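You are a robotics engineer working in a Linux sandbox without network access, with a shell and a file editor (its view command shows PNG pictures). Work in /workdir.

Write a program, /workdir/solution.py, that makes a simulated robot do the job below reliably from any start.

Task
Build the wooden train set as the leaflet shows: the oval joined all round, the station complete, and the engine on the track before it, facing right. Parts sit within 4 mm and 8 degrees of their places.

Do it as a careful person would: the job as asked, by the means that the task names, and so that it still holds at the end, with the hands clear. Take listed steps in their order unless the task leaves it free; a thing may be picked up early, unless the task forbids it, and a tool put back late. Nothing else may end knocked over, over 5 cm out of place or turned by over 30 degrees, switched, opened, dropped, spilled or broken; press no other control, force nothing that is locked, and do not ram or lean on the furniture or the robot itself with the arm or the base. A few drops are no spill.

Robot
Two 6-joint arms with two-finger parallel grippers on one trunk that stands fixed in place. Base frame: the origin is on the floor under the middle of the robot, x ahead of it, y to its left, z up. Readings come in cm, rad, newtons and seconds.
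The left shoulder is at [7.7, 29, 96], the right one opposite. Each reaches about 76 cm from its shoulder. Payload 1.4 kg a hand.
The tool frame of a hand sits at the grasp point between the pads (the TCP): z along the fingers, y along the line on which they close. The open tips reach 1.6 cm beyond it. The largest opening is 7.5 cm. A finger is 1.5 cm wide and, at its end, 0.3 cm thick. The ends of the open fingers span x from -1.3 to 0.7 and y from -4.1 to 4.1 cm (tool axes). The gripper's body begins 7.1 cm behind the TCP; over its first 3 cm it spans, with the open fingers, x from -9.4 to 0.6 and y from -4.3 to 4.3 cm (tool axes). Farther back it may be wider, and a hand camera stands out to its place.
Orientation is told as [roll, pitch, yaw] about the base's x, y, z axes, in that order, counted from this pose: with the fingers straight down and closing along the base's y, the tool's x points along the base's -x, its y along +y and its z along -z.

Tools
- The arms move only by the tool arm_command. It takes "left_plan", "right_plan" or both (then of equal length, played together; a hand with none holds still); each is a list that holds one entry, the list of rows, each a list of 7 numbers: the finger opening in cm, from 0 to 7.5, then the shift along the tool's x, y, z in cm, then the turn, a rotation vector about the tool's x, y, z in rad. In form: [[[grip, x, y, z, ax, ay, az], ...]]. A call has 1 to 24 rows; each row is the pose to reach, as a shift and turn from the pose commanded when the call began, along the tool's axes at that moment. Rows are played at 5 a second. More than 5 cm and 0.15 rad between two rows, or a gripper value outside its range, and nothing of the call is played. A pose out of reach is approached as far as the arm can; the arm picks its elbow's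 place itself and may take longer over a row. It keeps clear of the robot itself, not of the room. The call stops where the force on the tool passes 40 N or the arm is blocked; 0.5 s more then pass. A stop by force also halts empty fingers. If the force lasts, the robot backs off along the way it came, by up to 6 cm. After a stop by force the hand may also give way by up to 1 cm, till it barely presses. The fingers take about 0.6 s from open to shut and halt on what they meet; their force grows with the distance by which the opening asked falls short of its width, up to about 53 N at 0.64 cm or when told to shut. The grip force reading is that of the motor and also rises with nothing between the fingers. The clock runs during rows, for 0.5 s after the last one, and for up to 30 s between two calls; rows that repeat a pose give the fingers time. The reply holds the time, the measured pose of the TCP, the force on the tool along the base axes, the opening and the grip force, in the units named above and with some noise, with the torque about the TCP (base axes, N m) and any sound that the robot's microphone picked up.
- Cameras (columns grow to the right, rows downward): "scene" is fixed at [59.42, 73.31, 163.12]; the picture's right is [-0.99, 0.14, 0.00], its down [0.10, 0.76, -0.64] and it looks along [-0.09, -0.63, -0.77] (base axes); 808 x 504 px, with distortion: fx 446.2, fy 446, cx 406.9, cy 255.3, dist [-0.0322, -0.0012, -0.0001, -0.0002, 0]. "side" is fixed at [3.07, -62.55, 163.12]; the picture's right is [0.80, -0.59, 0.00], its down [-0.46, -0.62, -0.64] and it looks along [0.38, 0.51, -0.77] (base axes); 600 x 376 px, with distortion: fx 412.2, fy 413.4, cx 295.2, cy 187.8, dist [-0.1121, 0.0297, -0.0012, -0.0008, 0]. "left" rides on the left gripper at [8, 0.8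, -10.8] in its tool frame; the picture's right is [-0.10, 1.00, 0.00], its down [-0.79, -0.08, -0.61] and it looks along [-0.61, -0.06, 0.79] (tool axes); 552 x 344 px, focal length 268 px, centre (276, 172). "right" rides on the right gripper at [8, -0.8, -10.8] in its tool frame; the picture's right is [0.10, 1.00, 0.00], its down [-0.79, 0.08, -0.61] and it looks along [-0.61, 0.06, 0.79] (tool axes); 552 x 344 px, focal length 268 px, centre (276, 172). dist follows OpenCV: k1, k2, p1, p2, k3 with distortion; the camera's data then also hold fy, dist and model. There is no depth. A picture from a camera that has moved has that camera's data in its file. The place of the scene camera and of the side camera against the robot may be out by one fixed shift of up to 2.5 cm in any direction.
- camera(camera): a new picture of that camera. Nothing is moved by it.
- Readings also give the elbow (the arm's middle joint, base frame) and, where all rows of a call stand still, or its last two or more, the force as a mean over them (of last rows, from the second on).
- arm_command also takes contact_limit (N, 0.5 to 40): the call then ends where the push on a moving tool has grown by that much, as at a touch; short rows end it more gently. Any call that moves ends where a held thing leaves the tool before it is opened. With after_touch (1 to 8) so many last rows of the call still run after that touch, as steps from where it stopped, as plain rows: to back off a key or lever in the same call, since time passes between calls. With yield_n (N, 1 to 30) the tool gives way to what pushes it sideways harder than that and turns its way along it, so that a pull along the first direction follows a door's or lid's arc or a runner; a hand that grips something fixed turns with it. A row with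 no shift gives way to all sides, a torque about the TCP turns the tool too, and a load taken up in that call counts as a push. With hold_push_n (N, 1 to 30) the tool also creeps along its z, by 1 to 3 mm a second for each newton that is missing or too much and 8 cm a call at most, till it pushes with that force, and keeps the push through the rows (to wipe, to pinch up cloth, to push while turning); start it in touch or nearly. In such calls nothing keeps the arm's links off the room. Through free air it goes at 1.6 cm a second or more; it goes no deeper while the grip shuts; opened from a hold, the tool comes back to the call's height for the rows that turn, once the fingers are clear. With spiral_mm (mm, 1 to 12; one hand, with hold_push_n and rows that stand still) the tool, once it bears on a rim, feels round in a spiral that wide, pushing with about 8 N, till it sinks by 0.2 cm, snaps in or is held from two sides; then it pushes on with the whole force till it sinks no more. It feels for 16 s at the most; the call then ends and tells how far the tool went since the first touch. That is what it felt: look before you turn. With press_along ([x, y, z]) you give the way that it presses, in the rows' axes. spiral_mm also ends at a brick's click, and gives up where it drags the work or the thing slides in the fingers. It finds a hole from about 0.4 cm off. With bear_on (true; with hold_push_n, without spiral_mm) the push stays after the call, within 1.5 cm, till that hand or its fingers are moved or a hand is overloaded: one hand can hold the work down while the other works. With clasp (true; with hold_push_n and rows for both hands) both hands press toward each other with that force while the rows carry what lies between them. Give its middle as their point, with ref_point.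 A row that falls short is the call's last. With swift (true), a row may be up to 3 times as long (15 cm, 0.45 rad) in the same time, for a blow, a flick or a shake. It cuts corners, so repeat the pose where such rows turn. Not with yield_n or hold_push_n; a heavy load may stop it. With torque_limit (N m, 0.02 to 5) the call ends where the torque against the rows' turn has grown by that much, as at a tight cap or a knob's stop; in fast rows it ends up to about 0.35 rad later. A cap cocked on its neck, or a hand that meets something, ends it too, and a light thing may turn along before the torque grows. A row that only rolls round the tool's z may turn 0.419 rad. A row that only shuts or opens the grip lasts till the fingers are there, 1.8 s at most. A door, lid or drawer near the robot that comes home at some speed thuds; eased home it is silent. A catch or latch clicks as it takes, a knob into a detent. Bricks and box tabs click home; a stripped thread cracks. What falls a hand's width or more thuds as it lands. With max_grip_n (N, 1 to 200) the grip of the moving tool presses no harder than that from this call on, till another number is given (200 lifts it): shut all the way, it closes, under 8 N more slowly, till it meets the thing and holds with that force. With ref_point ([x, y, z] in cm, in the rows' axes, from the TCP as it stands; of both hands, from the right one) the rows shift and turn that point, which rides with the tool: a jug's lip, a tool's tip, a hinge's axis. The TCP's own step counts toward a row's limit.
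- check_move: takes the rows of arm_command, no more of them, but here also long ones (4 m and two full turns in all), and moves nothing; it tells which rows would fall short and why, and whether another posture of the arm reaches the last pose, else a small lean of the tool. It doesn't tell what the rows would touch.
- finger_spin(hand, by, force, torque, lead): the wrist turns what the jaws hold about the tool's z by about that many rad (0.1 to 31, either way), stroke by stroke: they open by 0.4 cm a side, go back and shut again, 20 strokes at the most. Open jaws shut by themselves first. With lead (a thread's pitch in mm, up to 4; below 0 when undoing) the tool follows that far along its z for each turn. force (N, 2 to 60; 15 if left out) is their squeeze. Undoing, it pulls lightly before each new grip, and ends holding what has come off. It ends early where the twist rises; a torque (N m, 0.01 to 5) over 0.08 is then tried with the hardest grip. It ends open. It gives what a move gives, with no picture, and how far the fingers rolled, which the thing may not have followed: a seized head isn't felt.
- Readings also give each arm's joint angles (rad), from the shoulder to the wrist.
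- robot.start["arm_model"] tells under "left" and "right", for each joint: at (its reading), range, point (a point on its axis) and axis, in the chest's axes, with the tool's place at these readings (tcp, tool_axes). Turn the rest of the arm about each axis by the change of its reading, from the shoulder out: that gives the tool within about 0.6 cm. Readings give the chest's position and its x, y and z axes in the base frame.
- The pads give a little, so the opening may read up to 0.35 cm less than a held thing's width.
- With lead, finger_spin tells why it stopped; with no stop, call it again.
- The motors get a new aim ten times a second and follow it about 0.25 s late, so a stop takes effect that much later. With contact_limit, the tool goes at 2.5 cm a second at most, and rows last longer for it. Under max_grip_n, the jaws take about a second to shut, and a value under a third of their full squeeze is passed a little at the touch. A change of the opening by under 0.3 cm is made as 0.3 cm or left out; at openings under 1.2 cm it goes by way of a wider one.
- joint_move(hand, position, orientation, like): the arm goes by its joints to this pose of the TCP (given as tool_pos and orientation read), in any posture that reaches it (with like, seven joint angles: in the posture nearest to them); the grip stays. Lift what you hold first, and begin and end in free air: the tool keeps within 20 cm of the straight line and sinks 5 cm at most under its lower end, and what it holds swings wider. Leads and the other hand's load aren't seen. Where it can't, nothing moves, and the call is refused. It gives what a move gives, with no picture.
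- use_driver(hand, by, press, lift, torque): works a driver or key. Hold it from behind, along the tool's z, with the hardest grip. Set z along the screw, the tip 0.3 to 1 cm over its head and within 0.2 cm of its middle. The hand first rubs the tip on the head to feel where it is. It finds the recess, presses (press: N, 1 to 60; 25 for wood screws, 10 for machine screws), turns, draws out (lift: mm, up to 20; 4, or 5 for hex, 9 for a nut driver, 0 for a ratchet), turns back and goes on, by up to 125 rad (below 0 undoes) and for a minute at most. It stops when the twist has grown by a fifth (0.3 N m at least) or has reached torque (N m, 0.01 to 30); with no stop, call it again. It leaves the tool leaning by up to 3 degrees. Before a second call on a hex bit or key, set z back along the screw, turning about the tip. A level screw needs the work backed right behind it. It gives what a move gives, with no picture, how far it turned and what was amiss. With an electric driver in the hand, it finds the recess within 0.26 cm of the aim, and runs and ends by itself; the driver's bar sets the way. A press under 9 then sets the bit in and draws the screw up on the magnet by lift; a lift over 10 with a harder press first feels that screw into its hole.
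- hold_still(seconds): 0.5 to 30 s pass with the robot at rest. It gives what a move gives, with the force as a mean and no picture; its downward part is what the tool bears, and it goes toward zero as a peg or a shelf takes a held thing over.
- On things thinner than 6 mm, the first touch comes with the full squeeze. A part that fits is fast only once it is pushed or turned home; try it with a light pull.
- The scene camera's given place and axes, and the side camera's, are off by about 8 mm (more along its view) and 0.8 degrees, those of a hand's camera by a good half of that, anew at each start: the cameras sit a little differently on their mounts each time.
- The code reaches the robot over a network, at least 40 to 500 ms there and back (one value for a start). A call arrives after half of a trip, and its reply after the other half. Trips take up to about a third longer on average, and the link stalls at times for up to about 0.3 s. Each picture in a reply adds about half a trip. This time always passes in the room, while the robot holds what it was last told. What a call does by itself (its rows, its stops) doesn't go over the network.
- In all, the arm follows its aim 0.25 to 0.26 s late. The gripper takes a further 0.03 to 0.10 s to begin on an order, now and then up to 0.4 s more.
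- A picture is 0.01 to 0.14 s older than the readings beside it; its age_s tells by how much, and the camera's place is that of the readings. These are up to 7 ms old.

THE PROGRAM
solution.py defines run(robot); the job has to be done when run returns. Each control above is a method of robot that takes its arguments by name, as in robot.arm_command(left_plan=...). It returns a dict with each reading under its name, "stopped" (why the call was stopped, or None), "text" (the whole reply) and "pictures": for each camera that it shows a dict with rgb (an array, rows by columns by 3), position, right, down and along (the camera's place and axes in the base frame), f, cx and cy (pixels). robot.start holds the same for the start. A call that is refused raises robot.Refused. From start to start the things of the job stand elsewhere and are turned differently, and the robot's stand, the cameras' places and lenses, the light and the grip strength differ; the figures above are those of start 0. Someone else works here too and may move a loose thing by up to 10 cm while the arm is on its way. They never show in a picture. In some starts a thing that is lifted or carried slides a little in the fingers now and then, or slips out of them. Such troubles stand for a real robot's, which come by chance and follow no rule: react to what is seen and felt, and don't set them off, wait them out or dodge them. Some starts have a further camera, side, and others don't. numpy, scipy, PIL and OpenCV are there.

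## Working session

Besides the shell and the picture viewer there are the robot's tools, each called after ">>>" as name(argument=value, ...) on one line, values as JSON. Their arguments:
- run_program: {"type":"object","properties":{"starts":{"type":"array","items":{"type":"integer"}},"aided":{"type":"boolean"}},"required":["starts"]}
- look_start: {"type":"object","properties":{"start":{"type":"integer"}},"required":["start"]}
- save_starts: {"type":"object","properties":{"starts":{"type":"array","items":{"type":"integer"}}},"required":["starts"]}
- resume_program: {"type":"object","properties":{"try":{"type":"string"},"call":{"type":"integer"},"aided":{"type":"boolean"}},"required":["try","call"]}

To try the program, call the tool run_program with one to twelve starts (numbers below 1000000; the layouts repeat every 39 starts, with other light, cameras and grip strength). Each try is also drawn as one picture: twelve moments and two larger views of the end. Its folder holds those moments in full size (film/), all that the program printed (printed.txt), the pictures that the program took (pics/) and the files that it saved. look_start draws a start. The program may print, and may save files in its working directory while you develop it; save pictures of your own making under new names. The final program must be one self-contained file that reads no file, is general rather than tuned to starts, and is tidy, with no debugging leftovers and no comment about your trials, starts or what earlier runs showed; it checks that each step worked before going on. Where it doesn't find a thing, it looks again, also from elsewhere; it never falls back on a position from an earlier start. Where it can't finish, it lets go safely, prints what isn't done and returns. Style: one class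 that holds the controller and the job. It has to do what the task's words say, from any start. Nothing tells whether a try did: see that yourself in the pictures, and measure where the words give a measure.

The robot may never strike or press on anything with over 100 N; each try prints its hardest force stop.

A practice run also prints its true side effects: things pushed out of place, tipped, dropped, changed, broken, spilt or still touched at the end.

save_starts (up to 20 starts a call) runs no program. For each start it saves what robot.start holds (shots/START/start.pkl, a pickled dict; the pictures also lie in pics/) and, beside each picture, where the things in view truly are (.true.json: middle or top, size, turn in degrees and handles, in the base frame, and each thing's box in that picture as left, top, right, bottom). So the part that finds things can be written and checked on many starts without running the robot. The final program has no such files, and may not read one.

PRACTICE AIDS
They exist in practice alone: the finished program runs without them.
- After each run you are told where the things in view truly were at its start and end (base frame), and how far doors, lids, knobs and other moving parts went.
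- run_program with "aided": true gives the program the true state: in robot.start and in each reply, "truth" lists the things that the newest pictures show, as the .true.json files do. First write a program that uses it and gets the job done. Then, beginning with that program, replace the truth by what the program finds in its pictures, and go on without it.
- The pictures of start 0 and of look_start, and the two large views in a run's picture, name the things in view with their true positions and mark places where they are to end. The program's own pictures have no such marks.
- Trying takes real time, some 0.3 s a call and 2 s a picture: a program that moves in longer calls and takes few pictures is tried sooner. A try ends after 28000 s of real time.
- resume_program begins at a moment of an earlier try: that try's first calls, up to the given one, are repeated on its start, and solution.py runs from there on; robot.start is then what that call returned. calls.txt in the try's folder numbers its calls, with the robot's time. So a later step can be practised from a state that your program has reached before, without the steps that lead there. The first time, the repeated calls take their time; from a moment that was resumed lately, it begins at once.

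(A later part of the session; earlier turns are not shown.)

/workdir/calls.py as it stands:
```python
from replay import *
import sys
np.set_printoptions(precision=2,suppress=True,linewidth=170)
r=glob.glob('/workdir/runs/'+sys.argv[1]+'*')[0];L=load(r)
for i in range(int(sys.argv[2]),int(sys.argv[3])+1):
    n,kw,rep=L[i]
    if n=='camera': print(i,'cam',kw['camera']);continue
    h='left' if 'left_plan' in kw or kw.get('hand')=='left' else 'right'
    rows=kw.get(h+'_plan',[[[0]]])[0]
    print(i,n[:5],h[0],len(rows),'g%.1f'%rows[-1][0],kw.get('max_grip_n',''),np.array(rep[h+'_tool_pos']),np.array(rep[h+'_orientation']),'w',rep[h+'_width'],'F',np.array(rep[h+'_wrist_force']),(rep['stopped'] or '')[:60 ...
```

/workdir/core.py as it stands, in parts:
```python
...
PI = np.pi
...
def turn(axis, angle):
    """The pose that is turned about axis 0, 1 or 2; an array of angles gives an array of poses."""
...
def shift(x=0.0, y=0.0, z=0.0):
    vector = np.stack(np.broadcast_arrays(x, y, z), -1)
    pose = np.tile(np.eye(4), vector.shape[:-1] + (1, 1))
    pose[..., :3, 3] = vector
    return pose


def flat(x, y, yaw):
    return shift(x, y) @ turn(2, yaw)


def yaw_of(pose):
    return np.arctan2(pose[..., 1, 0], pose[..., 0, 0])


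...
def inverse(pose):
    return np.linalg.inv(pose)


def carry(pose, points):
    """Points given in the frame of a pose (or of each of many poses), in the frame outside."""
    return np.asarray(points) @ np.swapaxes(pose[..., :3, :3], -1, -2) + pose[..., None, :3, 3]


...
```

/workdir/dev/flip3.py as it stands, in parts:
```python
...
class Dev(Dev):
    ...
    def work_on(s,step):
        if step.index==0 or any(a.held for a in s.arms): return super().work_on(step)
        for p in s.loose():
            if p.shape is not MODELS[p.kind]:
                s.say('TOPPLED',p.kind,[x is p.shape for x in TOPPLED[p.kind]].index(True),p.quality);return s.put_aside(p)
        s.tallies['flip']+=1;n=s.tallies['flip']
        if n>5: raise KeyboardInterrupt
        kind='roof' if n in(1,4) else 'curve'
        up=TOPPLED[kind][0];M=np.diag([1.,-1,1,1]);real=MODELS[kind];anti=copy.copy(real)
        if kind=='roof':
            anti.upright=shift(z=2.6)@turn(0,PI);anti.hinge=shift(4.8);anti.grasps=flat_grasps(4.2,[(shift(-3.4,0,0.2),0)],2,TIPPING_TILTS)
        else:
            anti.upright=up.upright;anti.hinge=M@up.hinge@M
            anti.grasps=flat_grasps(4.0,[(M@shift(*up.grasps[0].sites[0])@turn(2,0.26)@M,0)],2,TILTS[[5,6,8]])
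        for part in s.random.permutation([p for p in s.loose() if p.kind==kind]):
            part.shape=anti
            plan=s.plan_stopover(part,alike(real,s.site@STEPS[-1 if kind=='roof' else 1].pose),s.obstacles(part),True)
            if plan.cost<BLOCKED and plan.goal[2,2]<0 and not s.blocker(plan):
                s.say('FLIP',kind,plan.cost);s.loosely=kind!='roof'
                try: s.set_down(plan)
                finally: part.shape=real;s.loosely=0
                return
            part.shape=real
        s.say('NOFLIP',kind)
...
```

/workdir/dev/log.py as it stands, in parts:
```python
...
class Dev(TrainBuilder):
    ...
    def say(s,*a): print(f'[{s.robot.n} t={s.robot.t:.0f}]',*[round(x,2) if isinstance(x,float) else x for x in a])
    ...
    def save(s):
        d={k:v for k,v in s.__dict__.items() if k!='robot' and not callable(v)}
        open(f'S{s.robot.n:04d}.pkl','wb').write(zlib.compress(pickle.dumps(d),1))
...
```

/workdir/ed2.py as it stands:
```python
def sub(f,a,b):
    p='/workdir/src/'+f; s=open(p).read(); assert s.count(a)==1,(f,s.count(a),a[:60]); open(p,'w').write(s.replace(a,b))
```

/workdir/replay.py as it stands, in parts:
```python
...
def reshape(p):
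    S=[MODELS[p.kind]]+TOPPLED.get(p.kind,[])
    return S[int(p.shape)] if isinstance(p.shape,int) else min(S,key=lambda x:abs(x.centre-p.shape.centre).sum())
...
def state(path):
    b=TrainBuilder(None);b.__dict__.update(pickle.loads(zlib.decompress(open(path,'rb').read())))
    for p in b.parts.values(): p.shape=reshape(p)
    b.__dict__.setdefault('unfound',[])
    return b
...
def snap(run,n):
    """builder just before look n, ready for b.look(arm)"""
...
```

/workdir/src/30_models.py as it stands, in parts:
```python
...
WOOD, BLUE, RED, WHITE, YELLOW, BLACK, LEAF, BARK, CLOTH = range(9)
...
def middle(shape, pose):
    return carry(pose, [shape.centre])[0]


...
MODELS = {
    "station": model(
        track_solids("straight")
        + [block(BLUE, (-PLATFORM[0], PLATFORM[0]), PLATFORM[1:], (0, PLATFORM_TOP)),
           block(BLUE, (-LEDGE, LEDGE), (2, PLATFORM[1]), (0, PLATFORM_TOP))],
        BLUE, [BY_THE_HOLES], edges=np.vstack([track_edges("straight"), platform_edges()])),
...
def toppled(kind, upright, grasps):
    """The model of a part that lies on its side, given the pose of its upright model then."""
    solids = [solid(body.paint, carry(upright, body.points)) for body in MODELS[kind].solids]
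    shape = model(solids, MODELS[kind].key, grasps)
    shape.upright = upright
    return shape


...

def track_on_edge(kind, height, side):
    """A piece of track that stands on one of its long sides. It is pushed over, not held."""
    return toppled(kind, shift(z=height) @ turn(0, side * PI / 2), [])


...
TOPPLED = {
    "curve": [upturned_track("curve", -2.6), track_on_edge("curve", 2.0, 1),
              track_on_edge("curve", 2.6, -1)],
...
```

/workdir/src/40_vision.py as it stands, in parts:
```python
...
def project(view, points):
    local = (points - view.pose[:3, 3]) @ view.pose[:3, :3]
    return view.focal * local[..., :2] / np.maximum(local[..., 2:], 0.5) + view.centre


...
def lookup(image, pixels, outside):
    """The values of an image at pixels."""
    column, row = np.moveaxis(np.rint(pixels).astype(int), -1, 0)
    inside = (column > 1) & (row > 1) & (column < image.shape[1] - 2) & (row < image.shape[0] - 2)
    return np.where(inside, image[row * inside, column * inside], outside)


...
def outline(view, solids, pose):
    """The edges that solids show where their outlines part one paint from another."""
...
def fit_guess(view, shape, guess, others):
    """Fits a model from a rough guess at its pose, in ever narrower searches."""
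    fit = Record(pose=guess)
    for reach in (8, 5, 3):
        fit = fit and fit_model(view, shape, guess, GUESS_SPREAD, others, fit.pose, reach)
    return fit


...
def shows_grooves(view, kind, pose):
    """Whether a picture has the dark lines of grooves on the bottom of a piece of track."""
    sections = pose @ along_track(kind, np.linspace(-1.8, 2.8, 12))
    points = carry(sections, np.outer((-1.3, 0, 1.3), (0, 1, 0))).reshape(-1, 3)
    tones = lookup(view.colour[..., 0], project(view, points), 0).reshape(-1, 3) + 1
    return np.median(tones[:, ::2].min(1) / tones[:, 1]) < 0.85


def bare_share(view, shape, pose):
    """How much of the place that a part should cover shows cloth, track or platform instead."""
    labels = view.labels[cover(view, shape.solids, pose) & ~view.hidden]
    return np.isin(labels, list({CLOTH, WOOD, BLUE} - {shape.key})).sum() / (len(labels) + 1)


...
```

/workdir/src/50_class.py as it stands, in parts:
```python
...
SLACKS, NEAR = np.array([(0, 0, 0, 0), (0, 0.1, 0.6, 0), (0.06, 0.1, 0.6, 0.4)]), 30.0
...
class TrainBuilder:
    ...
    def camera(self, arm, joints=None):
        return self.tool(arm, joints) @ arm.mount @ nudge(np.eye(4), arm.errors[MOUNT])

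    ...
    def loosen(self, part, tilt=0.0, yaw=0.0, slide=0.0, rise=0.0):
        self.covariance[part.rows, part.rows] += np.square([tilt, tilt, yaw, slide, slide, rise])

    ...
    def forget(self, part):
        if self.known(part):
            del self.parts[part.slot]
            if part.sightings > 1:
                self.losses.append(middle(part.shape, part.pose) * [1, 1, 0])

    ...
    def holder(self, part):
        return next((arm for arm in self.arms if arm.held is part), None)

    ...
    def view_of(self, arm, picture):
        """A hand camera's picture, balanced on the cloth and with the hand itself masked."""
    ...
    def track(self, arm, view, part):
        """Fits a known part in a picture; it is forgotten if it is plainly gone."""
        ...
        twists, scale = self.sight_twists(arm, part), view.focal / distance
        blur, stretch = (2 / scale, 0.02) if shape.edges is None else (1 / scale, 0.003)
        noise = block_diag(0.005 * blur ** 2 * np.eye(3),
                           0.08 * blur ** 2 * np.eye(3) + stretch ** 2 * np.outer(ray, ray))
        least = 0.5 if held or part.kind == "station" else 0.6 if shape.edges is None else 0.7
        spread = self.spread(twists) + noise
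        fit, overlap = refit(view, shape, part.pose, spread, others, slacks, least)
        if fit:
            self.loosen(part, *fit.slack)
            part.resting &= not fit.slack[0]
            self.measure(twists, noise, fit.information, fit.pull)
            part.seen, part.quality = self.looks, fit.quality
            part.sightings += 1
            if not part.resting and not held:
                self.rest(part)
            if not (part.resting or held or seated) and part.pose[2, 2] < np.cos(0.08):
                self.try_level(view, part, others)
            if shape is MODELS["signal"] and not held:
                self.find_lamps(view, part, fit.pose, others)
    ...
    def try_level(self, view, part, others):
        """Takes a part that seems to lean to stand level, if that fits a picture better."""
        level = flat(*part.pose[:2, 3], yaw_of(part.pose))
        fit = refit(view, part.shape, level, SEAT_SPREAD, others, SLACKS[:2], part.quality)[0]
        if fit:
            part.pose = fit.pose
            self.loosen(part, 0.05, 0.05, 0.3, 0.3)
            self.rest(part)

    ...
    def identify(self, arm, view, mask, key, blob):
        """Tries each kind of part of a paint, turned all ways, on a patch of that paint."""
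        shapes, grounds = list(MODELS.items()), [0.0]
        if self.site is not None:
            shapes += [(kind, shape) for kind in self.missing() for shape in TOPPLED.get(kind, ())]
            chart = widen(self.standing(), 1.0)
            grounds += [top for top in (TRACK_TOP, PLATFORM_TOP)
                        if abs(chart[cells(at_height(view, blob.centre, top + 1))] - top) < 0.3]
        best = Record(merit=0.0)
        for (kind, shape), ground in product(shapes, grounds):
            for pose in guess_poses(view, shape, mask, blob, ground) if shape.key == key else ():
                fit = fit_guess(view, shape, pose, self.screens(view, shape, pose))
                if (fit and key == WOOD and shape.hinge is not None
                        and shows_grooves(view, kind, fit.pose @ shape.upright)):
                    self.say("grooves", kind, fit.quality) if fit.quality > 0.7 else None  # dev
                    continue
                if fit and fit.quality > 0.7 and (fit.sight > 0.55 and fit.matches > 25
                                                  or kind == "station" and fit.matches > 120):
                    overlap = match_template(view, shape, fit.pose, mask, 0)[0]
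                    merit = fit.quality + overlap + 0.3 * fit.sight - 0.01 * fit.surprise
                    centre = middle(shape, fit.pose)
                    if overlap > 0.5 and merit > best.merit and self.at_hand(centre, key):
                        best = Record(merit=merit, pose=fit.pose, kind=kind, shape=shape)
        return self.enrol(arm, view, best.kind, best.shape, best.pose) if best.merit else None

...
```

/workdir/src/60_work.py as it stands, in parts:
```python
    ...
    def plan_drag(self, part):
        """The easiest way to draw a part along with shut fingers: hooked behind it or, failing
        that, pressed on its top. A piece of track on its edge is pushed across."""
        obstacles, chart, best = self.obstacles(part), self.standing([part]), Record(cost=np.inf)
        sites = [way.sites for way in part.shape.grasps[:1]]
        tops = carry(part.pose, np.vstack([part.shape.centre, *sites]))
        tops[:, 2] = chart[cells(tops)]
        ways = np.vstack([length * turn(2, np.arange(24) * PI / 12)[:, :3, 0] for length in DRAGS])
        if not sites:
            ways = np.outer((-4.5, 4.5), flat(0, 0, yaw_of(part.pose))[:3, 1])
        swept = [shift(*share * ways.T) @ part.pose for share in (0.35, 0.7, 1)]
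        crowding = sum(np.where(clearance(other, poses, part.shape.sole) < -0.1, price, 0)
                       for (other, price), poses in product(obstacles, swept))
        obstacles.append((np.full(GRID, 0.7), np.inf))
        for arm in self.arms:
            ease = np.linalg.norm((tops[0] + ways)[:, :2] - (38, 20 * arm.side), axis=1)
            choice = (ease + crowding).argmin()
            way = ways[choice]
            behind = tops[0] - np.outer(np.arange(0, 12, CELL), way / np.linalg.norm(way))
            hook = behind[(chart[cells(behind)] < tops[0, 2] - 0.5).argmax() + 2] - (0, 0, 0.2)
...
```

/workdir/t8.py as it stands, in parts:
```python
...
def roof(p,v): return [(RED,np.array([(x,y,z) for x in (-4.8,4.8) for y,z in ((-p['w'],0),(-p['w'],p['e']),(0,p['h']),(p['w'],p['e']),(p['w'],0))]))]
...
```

View /workdir/v/s.png

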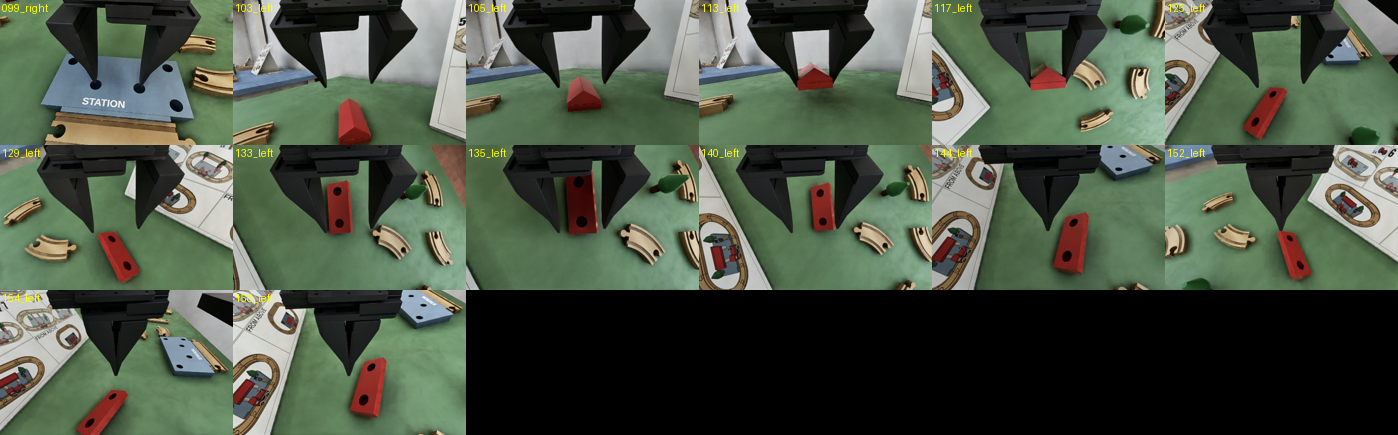

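```bash
cd /workdir && python3 - <<'EOF'
from PIL import Image
fs=['049_start201/L0139','049_start201/L0141','049_start201/L0143','049_start201/L0154','049_start203/L0146','049_start203/L0154','049_start203/L0346','049_start203/L0348','049_start195/L0196']
import os,glob
M=Image.new('RGB',(552*3,344*3))
for k,f in enumerate(fs):
    d,n=f.split('/L');c=sorted(glob.glob(f'runs/{d}/L*.jpg'));g=[x for x in c if int(x[-8:-4])<=int(n)][-1]
    M.paste(Image.open(g).resize((552,344)),((k%3)*552,(k//3)*344))
M.save('v/s.png')
EOF
python3 calls.py 049_start195 95 114 | cut -c1-120
```

```text
95 arm_c r 6 g0.0  [ 33.33 -20.42  83.8 ] [-0.12  1.07 -1.54] w 4.16 F [-1.7  0.6  1.7] 
96 cam right
97 arm_c r 4 g0.0  [ 33.74 -20.09  83.22] [-0.16  1.13 -1.62] w 4.16 F [-1.6 -0.2  4.4] 
98 arm_c r 1 g0.0  [ 33.74 -20.06  83.23] [-0.16  1.13 -1.62] w 4.16 F [ 0.2 -2.   4.8] 
99 arm_c r 1 g0.0  [ 33.73 -20.08  83.22] [-0.16  1.13 -1.62] w 4.16 F [0.1 0.3 4.5] 
100 arm_c r 8 g0.0  [ 33.03 -17.49  83.53] [-0.08  0.85 -1.51] w 4.16 F [ 3.1 -2.5  0.1] 
101 arm_c r 2 g7.0  [ 32.84 -17.8   82.96] [-0.08  0.82 -1.5 ] w 6.96 F [-1.2  0.   0.9] 
102 arm_c r 3 g7.0  [ 32.86 -17.7   87.79] [-0.07  0.82 -1.5 ] w 6.96 F [ 3.5 -1.2 -2.1] 
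103 arm_c r 19 g7.0  [ 37.02 -18.23  86.19] [0.02 0.1  0.63] w 6.96 F [ 3.5  1.6 -0.1] 
104 cam right
105 arm_c r 12 g7.0  [ 32.8  -17.86  86.04] [ 0.06 -0.14  1.91] w 6.96 F [-1.4 -1.   0.2] 
106 cam right
107 arm_c r 17 g7.0  [ 25.07 -40.94  94.76] [ 0.   -0.    0.01] w 6.96 F [ 0.6 -0.3  0.3] 
108 arm_c l 14 g5.4  [30.85  4.23 86.29] [-0.04  0.   -0.93] w 5.39 F [-1.1  0.4  0.2] 
109 cam left
110 arm_c l 13 g5.4  [25.   41.09 95.08] [ 0. -0.  0.] w 5.39 F [ 0.4 -0.3 -0.1] 
111 arm_c r 8 g7.0  [ 34.27 -20.75  86.62] [-0.05  0.17 -0.61] w 6.96 F [-2.3 -1.4 -1. ] 
112 cam right
113 arm_c r 8 g7.0  [ 24.88 -40.72  94.9 ] [-0.   -0.   -0.01] w 6.96 F [-3.8  2.9 -2.7] 
114 arm_c l 15 g5.4  [33.58  2.37 86.09] [-0.04  0.11 -1.71] w 5.39 F [-3.1  2.   0.4] 
```

View /workdir/v/s.png

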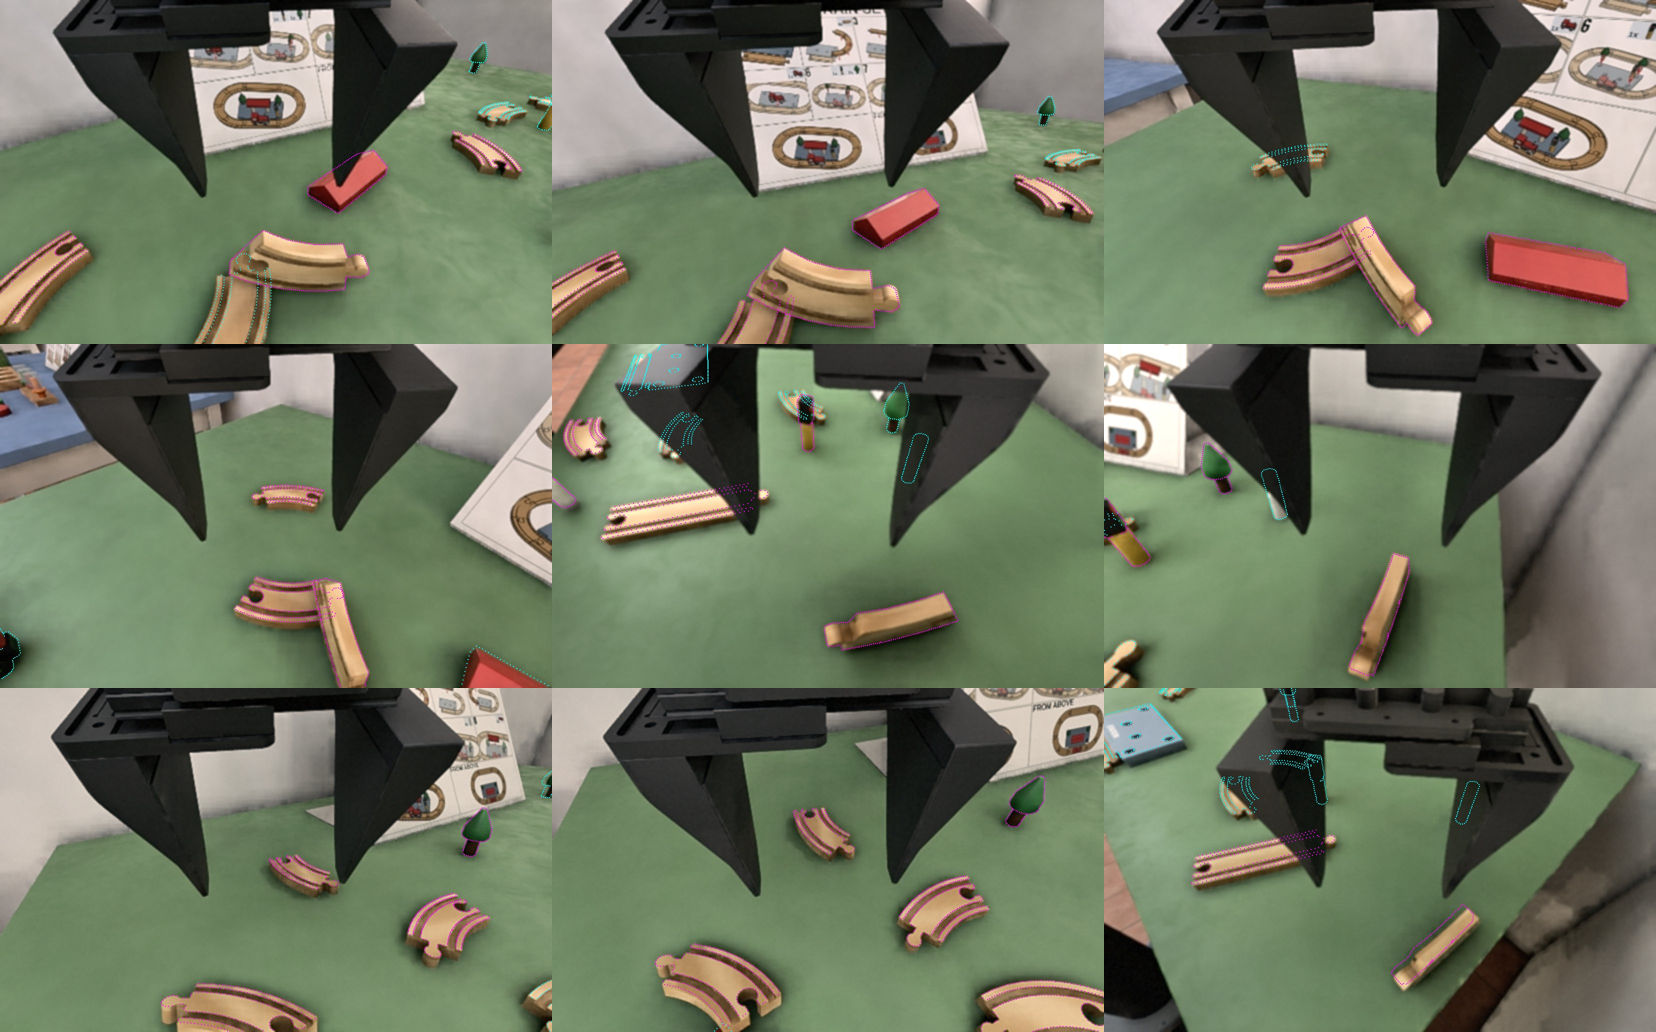

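```bash
cd /workdir && cat > t62.py <<'EOF'
from replay import *
np.set_printoptions(precision=2,suppress=True,linewidth=150)
for run,n in (('195',196),('197',187),('197',195),('197',200),('197',324),('197',430),('203',124),('203',133),('203',154),('203',235)):
    S=sorted(glob.glob(f'runs/049_start{run}/S*.pkl'));b=state([f for f in S if int(f[-8:-4])<=n][-1])
    for p in b.parts.values():
        if not p.shape.grasps:
            L=inverse(flat(*p.pose[:2,3],yaw_of(p.pose)))@p.pose
            print(run,n,Rotation.from_matrix(L[:3,:3]).as_rotvec(),L[2,3].round(2),'low',carry(p.pose,p.shape.points)[:,2].min().round(2),p.resting)
EOF
python3 t62.py
```

```text
195 196 [-0. -0. -0.] 0.0 low 0.0 True
197 187 [ 0.01  0.09 -0.  ] -0.0 low -0.06 False
197 195 [ 0.    0.09 -0.  ] -0.0 low -0.04 False
197 200 [-0.  0.  0.] 0.0 low 0.0 True
197 324 [ 0.    0.09 -0.  ] 0.04 low -0.0 False
197 430 [-0. -0. -0.] 0.0 low 0.0 True
203 124 [ 0.11  0.12 -0.01] 0.16 low -0.05 False
203 133 [-0.05  0.13  0.  ] 0.36 low 0.26 False
203 154 [-0.  0.  0.] 0.0 low 0.0 True
203 235 [ 0.  0. -0.] -0.0 low -0.0 True
```

```bash
cd /workdir && python3 - <<'EOF'
from ed2 import sub
sub('src/30_models.py','''def track_on_edge(kind, height, side):
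    """A piece of track that stands on one of its long sides. It is pushed over, not held."""
    return toppled(kind, shift(z=height) @ turn(0, side * PI / 2), [])''','''def track_on_edge(kind, height, side, dip=0.0):
    """A piece of track that stands on one of its long sides. It is pushed over, not held."""
    return toppled(kind, shift(z=height) @ turn(1, dip) @ turn(0, side * PI / 2), [])''')
sub('src/30_models.py','''track_on_edge("curve", 2.0, 1),''','''track_on_edge("curve", 1.96, 1, 0.09),''')
sub('src/60_work.py','''        if not sites:
            ways = np.outer((-4.5, 4.5), flat(0, 0, yaw_of(part.pose))[:3, 1])
        swept = [shift(*share * ways.T) @ part.pose for share in (0.35, 0.7, 1)]
''','''        level = flat(*part.pose[:2, 3], yaw_of(part.pose))
        if not sites:
            ways = np.outer((-4.5, 4.5), level[:3, 1])
        swept = [shift(*share * ways.T) @ level for share in (0.35, 0.7, 1)]
''')
sub('src/40_vision.py','''def bare_share(''','''def shows_sockets(view, shape, pose):
    """Whether a picture has the two dark sockets in the bottom of the roof."""
    grid = np.array(list(product((-3, 0, 3), np.linspace(-1.2, 1.2, 7), (-0.3, 0.2, 0.7))))
    pixels = project(view, carry(pose, shape.centre + grid))
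    tones = np.where(lookup(view.hidden, pixels, True), 255, lookup(view.colour[..., 0], pixels, 0))
    darkest = tones.reshape(3, -1).min(1)
    return darkest[::2].max() < 0.55 * darkest[1]


def wrong_way_up(view, kind, shape, pose):
    """Whether a part shows another face than the model that fits its outline."""
    upturned = shape.hinge is not None
    if kind == "roof":
        return shows_sockets(view, shape, pose) != upturned
    return upturned and shows_grooves(view, kind, pose @ shape.upright)


def bare_share(''')
sub('src/50_class.py','''                if (fit and key == WOOD and shape.hinge is not None
                        and shows_grooves(view, kind, fit.pose @ shape.upright)):
                    self.say("grooves", kind, fit.quality) if fit.quality > 0.7 else None  # dev
                    continue
''','''                if fit and wrong_way_up(view, kind, shape, fit.pose):
                    continue
''')
EOF
python3 build.py && cat > t63.py <<'EOF'
from replay import *
import sys,collections,core
np.set_printoptions(precision=2,suppress=True,linewidth=150)
cv2.setNumThreads(1)
def ratio(view,shape,pose):
    grid = np.array(list(product((-3, 0, 3), np.linspace(-1.2, 1.2, 7), (-0.3, 0.2, 0.7))))
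    pixels = project(view, carry(pose, shape.centre + grid))
    tones = np.where(lookup(view.hidden, pixels, True), 255, lookup(view.colour[..., 0], pixels, 0))
    d = tones.reshape(3, -1).min(1);return d[::2].max()/(d[1]+1e-3)
R=collections.defaultdict(list)
for r in sorted(glob.glob('/workdir/runs/'+sys.argv[1]+'*'))[int(sys.argv[2])::2]:
    run=r.split('/')[-1]
    for n in sorted(int(f[-8:-4]) for f in glob.glob(r+'/K*.pkl')):
        try: b,arm,pic=snap(run,n)
        except Exception as e: continue
        for p in b.parts.values():
            if p.kind!='roof' or b.holder(p): continue
            cam=b.camera(arm);loc=carry(inverse(cam),[middle(p.shape,p.pose)])[0]
            if loc[2]<5 or np.linalg.norm(loc)>50 or abs(loc[0]/loc[2])>0.9 or abs(loc[1]/loc[2])>0.55: continue
            b.looks+=1;v=b.view_of(arm,pic);b.site=None;b.track(arm,v,p)
            if p.seen!=b.looks: break
            v.pose=b.camera(arm);k=int(p.shape is not MODELS['roof']);x=ratio(v,p.shape,p.pose);R[k].append(x)
            if k:
                f=fit_guess(v,MODELS['roof'],shift(*(middle(p.shape,p.pose)*[1,1,0]))@turn(2,yaw_of(p.pose)),[])
                face=-(p.pose@p.shape.upright)[:3,2]@(cam[:3,3]-p.pose[:3,3])/np.linalg.norm(loc)
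                print(run,n,'slope d %.0f face %.2f ratio %.2f'%(np.linalg.norm(loc),face,x),f and 'upright q %.2f ratio %.2f'%(f.quality,ratio(v,MODELS['roof'],f.pose)))
            elif x<0.62: print(run,n,'UP d %.0f ratio %.2f'%(np.linalg.norm(loc),x),p.pose[:3,3])
            break
print({k:(len(v),np.percentile(v,[0,1,5,50,100])) for k,v in R.items()})
EOF
(timeout 570 python3 t63.py 049 1 > /tmp/a.txt 2>&1;timeout 400 python3 t63.py 043 0 >> /tmp/a.txt 2>&1 )& timeout 570 python3 t63.py 043 1 > /tmp/b.txt 2>&1; wait; cat /tmp/a.txt /tmp/b.txt
```

```text
049_start197 104 slope d 23 face 0.93 ratio 0.20 upright q 0.80 ratio 0.17
049_start197 107 slope d 22 face 1.07 ratio 0.18 upright q 0.97 ratio 0.14
049_start197 109 slope d 17 face 1.08 ratio 0.06 upright q 0.96 ratio 0.05
049_start197 114 slope d 24 face 1.06 ratio 0.21 upright q 0.73 ratio 0.22
049_start197 117 slope d 19 face 0.95 ratio 0.07 upright q 0.85 ratio 0.12
049_start197 126 slope d 22 face 0.81 ratio 0.10 upright q 0.51 ratio 0.11
049_start197 129 slope d 19 face 0.94 ratio 0.10 upright q 0.84 ratio 0.13
049_start197 138 slope d 22 face 1.01 ratio 0.31 upright q 0.91 ratio 0.35
049_start197 141 slope d 22 face 1.07 ratio 0.19 upright q 0.58 ratio 0.20
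049_start197 143 slope d 17 face 1.09 ratio 0.17 upright q 0.89 ratio 0.19
049_start197 403 UP d 23 ratio 0.25 [51.38 15.36 -0.  ]
049_start197 469 UP d 23 ratio 0.22 [51.26 15.18  0.  ]
049_start203 76 slope d 23 face 1.02 ratio 0.19 upright q 0.90 ratio 0.19
049_start203 78 slope d 21 face 1.07 ratio 0.18 upright q 0.58 ratio 0.20
049_start203 80 slope d 17 face 1.10 ratio 0.16 upright q 0.87 ratio 0.16
049_start203 296 slope d 22 face 1.06 ratio 0.15 upright q 0.93 ratio 0.24
049_start203 299 slope d 20 face 0.57 ratio 0.06 upright q 0.72 ratio 1.24
049_start203 301 slope d 18 face 0.40 ratio 3.42 upright q 0.44 ratio 4.64
{0: (26, array([0.22, 0.23, 0.43, 1.01, 2.47])), 1: (16, array([0.06, 0.06, 0.06, 0.18, 3.42]))}
043_start150 299 UP d 31 ratio 0.39 [49.77 44.69 -0.  ]
{0: (118, array([0.39, 0.79, 0.98, 1.05, 2.84]))}
{0: (127, array([0.69, 0.83, 0.96, 1.05, 3.3 ]))}Traceback (most recent call last):
  File "<stdin>", line 2, in <module>
  File "/workdir/ed2.py", line 2, in sub
    p='/workdir/src/'+f; s=open(p).read(); assert s.count(a)==1,(f,s.count(a),a[:60]); open(p,'w').write(s.replace(a,b))
                           ~~~~^^^
FileNotFoundError: [Errno 2] No such file or directory: '/workdir/src/src/30_models.py'
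```

```bash
cd /workdir && python3 - <<'EOF'
from ed2 import sub
sub('30_models.py','''def track_on_edge(kind, height, side):
    """A piece of track that stands on one of its long sides. It is pushed over, not held."""
    return toppled(kind, shift(z=height) @ turn(0, side * PI / 2), [])''','''def track_on_edge(kind, height, side, dip=0.0):
    """A piece of track that stands on one of its long sides. It is pushed over, not held."""
    return toppled(kind, shift(z=height) @ turn(1, dip) @ turn(0, side * PI / 2), [])''')
sub('30_models.py','''track_on_edge("curve", 2.0, 1),''','''track_on_edge("curve", 1.96, 1, 0.09),''')
sub('60_work.py','''        if not sites:
            ways = np.outer((-4.5, 4.5), flat(0, 0, yaw_of(part.pose))[:3, 1])
        swept = [shift(*share * ways.T) @ part.pose for share in (0.35, 0.7, 1)]
''','''        level = flat(*part.pose[:2, 3], yaw_of(part.pose))
        if not sites:
            ways = np.outer((-4.5, 4.5), level[:3, 1])
        swept = [shift(*share * ways.T) @ level for share in (0.35, 0.7, 1)]
''')
sub('40_vision.py','''def bare_share(''','''def shows_sockets(view, shape, pose):
    """Whether a picture has the two dark sockets in the bottom of the roof."""
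    grid = np.array(list(product((-3, 0, 3), np.linspace(-1.2, 1.2, 7), (-0.3, 0.2, 0.7))))
    pixels = project(view, carry(pose, shape.centre + grid))
    tones = lookup(view.colour[..., 0], pixels, 0).reshape(3, -1).min(1)
    return not lookup(view.hidden, pixels, True).any() and tones[::2].max() < 0.45 * tones[1]


def wrong_way_up(view, kind, shape, pose):
    """Whether a part shows another face than a model that fits its outline."""
    upturned = shape.hinge is not None
    if kind == "roof":
        return shows_sockets(view, shape, pose) != upturned
    return upturned and shows_grooves(view, kind, pose @ shape.upright)


def bare_share(''')
sub('50_class.py','''                if (fit and key == WOOD and shape.hinge is not None
                        and shows_grooves(view, kind, fit.pose @ shape.upright)):
                    self.say("grooves", kind, fit.quality) if fit.quality > 0.7 else None  # dev
                    continue
''','''                if fit and wrong_way_up(view, kind, shape, fit.pose):
                    continue
''')
sub('50_class.py','''        if fit:
            self.loosen(part, *fit.slack)
''','''        if (shape is MODELS["roof"] and not (held or seated) and distance < NEAR
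                and shows_sockets(view, shape, (fit or part).pose)):
            self.forget(part)
        elif fit:
            self.loosen(part, *fit.slack)
''')
EOF
python3 build.py rec log flip3 main && (timeout 560 python3 t60.py 0 > /tmp/t60_0.txt 2>&1 & timeout 560 python3 t60.py 1 > /tmp/t60_1.txt 2>&1; wait); cat /tmp/t60_0.txt /tmp/t60_1.txt; sed -i 's/if plan.cost<BLOCKED and plan.goal\[2,2\]<0 and not/if plan.cost<BLOCKED and plan.goal[2,2]<0 and plan.goal[0,3]>36 and not/' dev/flip3.py; python3 build.py rec log flip3 main
```

```text
[(('curve', 0), 37), (('roof', 0), 4), (('straight', 0), 3)]
[(('curve', 0), 42), (('post', 0), 2), (('roof', 0), 5), (('straight', 0), 1)]
```

>>> run_program(starts=[197,201,203,205])

```text
start 197: the program ran to its end; ended at 1066 s after 670 calls; force stops 1, the hardest at 40 N; side effects: none; picture: runs/050_start197/film.png
truly, at the start (base frame, cm): toy station middle [40.0, 4.1, 74.9], turned -137.0 degrees; curved track middle [55.3, -18.4, 74.6], turned -57.0 degrees; curved track middle [46.0, -18.3, 74.6], turned 92.0 degrees; curved track middle [37.0, -20.5, 74.6], turned -91.0 degrees; curved track middle [30.4, -14.7, 74.6], turned -95.0 degrees; straight track middle [39.5, -35.2, 74.6], turned -17.0 degrees; curved track middle [48.1, 29.1, 74.6], turned -69.0 degrees; curved track middle [51.1, 43.9, 74.6], turned 177.0 degrees; curved track middle [37.6, 38.4, 74.6], turned 83.0 degrees; curved track middle [30.0, 25.4, 74.6], turned -110.0 degrees; toy engine middle [26.3, 53.6, 76.6], turned -74.0 degrees; roof post middle [39.4, -47.9, 77.0], turned -147.0 degrees; roof post middle [58.1, -31.6, 77.0], turned -18.0 degrees; toy signal middle [52.1, -35.1, 77.5], turned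 -121.0 degrees; toy tree middle [38.9, 22.5, 77.3], turned 67.0 degrees; toy tree middle [34.8, -43.2, 77.3], turned -161.0 degrees
truly, at the end (base frame, cm): toy station middle [32.6, -4.1, 74.9], turned -89.0 degrees; curved track middle [42.7, 53.0, 74.6], turned 134.0 degrees; curved track middle [46.0, -18.3, 74.6], turned 92.0 degrees; curved track middle [37.0, -20.5, 74.6], turned -91.0 degrees; curved track middle [29.0, -53.2, 74.6], turned -171.0 degrees; straight track middle [39.5, -35.2, 74.6], turned -17.0 degrees; curved track middle [49.2, 26.3, 74.6], turned 93.0 degrees; curved track middle [51.1, 43.9, 74.6], turned 177.0 degrees; curved track middle [37.6, 38.4, 74.6], turned 83.0 degrees; curved track middle [28.6, 26.6, 74.6], turned -100.0 degrees; toy engine middle [26.3, 53.6, 76.6], turned -74.0 degrees; roof post middle [39.4, -47.9, 77.0], turned -147.0 degrees; roof post middle [58.1, -31.6, 77.0], turned -18.0 degrees; toy signal middle [52.1, -35.1, 77.5], turned -121.0 degrees; toy tree middle [42.6, 24.0, 77.3], turned -32.0 degrees; toy tree middle [34.8, -43.2, 77.3], turned -161.0 degrees
7 retries;  [670 t=1066] END sta 0.0/0.0/0, CURVE, CURVE, CURVE, CURVE, STRAIGHT, CURVE, CURVE, CURVE, CURVE, ENGINE, SIGNAL, TREE, TREE, POST, POST, ROOF

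start 201: the program ran to its end; ended at 440 s after 281 calls; force stops 0; side effects: none; picture: runs/050_start201/film.png
truly, at the start (base frame, cm): toy station middle [43.5, 7.9, 74.9], turned 167.0 degrees; curved track middle [59.4, -23.7, 74.6], turned 81.0 degrees; curved track middle [56.6, -8.2, 74.6], turned -38.0 degrees; curved track middle [48.4, -20.2, 74.6], turned 89.0 degrees; curved track middle [38.7, -13.5, 74.6], turned -70.0 degrees; straight track middle [50.3, -34.2, 74.6], turned -4.0 degrees; curved track middle [71.3, 39.5, 74.6], turned 127.0 degrees; curved track middle [58.9, 28.3, 74.6], turned -51.0 degrees; curved track middle [48.3, 29.0, 74.6], turned 102.0 degrees; curved track middle [39.0, 27.2, 74.6], turned -63.0 degrees; toy engine middle [36.7, 42.4, 76.6], turned -4.0 degrees; roof post middle [55.6, -42.2, 77.0], turned -163.0 degrees; roof post middle [47.1, -5.5, 77.0], turned -66.0 degrees; toy signal middle [53.5, -24.3, 77.5], turned -57.0 degrees; toy tree middle [37.4, 49.8, 77.3], turned 35.0 degrees; toy tree middle [72.6, -48.2, 77.3], turned -107.0 degrees
truly, at the end (base frame, cm): toy station middle [39.3, -6.0, 74.9], turned -90.0 degrees; curved track middle [56.9, -48.9, 74.6], turned 20.0 degrees; curved track middle [56.6, -8.2, 74.6], turned -38.0 degrees; curved track middle [40.3, -49.4, 74.6], turned -7.0 degrees; curved track middle [38.8, -39.4, 74.6], turned 118.0 degrees; straight track middle [50.3, -34.2, 74.6], turned -4.0 degrees; curved track middle [71.3, 39.5, 74.6], turned 127.0 degrees; curved track middle [51.1, 38.9, 74.6], turned 102.0 degrees; curved track middle [58.0, 19.3, 74.6], turned -146.0 degrees; curved track middle [39.0, 27.2, 74.6], turned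 -63.0 degrees; toy engine middle [36.7, 42.4, 76.6], turned -4.0 degrees; roof post middle [48.9, -40.3, 77.0], turned -114.0 degrees; roof post middle [34.5, -27.7, 77.0], turned -158.0 degrees; toy signal middle [53.5, -24.3, 77.5], turned -57.0 degrees; toy tree middle [37.4, 49.8, 77.3], turned 35.0 degrees; toy tree middle [72.6, -48.2, 77.3], turned -107.0 degrees
0 retries;  [281 t=440] END sta 0.0/0.0/0, CURVE, CURVE, CURVE, CURVE, STRAIGHT, CURVE, CURVE, CURVE, CURVE, ENGINE, SIGNAL, TREE, TREE, POST, POST, ROOF

start 203: the program ran to its end; ended at 644 s after 344 calls; force stops 0; side effects: rail roof on the floor; picture: runs/050_start203/film.png
truly, at the start (base frame, cm): toy station middle [37.0, 7.5, 74.9], turned 155.0 degrees; curved track middle [51.2, -12.1, 74.6], turned -74.0 degrees; curved track middle [41.9, -14.5, 74.6], turned 83.0 degrees; curved track middle [34.0, -15.0, 74.6], turned -104.0 degrees; curved track middle [21.7, -12.3, 74.6], turned -71.0 degrees; straight track middle [35.9, -29.0, 74.6], turned -1.0 degrees; curved track middle [59.3, 43.0, 74.6], turned -167.0 degrees; curved track middle [43.3, 26.4, 74.6], turned -92.0 degrees; curved track middle [35.5, 33.8, 74.6], turned 73.0 degrees; curved track middle [25.6, 33.2, 74.6], turned -103.0 degrees; toy engine middle [32.1, 50.3, 76.6], turned -3.0 degrees; roof post middle [23.0, -24.5, 77.0], turned 140.0 degrees; roof post middle [60.5, -30.0, 77.0], turned -71.0 degrees; toy signal middle [50.2, -21.2, 77.5], turned -126.0 degrees; toy tree middle [53.9, 19.2, 77.3], turned 125.0 degrees; toy tree middle [62.6, -20.3, 77.3], turned 148.0 degrees
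truly, at the end (base frame, cm): toy station middle [30.8, 6.1, 74.9], turned -90.0 degrees; curved track middle [51.2, -12.1, 74.6], turned -74.0 degrees; curved track middle [41.9, -14.5, 74.6], turned 83.0 degrees; curved track middle [50.5, 53.2, 74.6], turned -136.0 degrees; curved track middle [21.7, -12.3, 74.6], turned -71.0 degrees; straight track middle [35.9, -29.0, 74.6], turned -1.0 degrees; curved track middle [59.3, 43.0, 74.6], turned -167.0 degrees; curved track middle [48.4, 38.2, 74.6], turned 109.0 degrees; curved track middle [35.7, 38.4, 74.6], turned 122.0 degrees; curved track middle [25.6, 33.2, 74.6], turned -103.0 degrees; toy engine middle [32.1, 50.3, 76.6], turned -3.0 degrees; roof post middle [23.0, -24.5, 77.0], turned 140.0 degrees; roof post middle [60.5, -30.0, 77.0], turned -71.0 degrees; toy signal middle [50.2, -21.2, 77.5], turned -126.0 degrees; toy tree middle [53.9, 19.2, 77.3], turned 125.0 degrees; toy tree middle [62.6, -20.3, 77.3], turned 148.0 degrees
1 retries;  [344 t=644] END sta 0.0/0.0/0, CURVE, CURVE, CURVE, CURVE, STRAIGHT, CURVE, CURVE, CURVE, CURVE, ENGINE, SIGNAL, TREE, TREE, POST, POST, ROOF

start 205: the program ran to its end; ended at 475 s after 316 calls; force stops 0; side effects: none; picture: runs/050_start205/film.png
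truly, at the start (base frame, cm): toy station middle [41.0, 5.7, 74.9], turned -9.0 degrees; curved track middle [65.2, -13.2, 74.6], turned 37.0 degrees; curved track middle [43.2, -30.0, 74.6], turned -81.0 degrees; curved track middle [37.2, -14.0, 74.6], turned 103.0 degrees; curved track middle [22.4, -12.9, 74.6], turned -93.0 degrees; straight track middle [28.1, -42.6, 74.6], turned -146.0 degrees; curved track middle [49.2, 22.3, 74.6], turned -144.0 degrees; curved track middle [49.0, 40.0, 74.6], turned -110.0 degrees; curved track middle [34.6, 38.3, 74.6], turned 85.0 degrees; curved track middle [23.2, 35.4, 74.6], turned -74.0 degrees; toy engine middle [28.5, 51.3, 76.6], turned 43.0 degrees; roof post middle [55.5, 4.9, 77.0], turned -167.0 degrees; roof post middle [60.6, -25.9, 77.0], turned 67.0 degrees; toy signal middle [54.5, -28.9, 77.5], turned -89.0 degrees; toy tree middle [41.9, 49.4, 77.3], turned 102.0 degrees; toy tree middle [51.4, -12.9, 77.3], turned 155.0 degrees
truly, at the end (base frame, cm): toy station middle [32.4, -5.8, 74.9], turned -90.0 degrees; curved track middle [65.2, -13.2, 74.6], turned 37.0 degrees; curved track middle [60.7, -41.9, 74.6], turned 40.0 degrees; curved track middle [45.3, -39.8, 74.6], turned -1.0 degrees; curved track middle [28.0, -29.0, 74.6], turned -32.0 degrees; straight track middle [28.1, -42.6, 74.6], turned -146.0 degrees; curved track middle [49.2, 22.3, 74.6], turned -144.0 degrees; curved track middle [49.1, 40.1, 74.6], turned -108.0 degrees; curved track middle [44.6, 30.3, 74.6], turned -156.0 degrees; curved track middle [23.2, 35.4, 74.6], turned -74.0 degrees; toy engine middle [28.5, 51.3, 76.6], turned 43.0 degrees; roof post middle [55.5, 4.9, 77.0], turned -167.0 degrees; roof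 post middle [55.3, -22.7, 77.0], turned 38.0 degrees; toy signal middle [51.4, -29.6, 77.5], turned -97.0 degrees; toy tree middle [41.9, 49.4, 77.3], turned 102.0 degrees; toy tree middle [51.4, -12.9, 77.3], turned 155.0 degrees
3 retries;  [316 t=474] END sta 0.0/0.0/0, CURVE, CURVE, CURVE, CURVE, STRAIGHT, CURVE, CURVE, CURVE, CURVE, ENGINE, SIGNAL, TREE, TREE, POST, POST, ROOF
```

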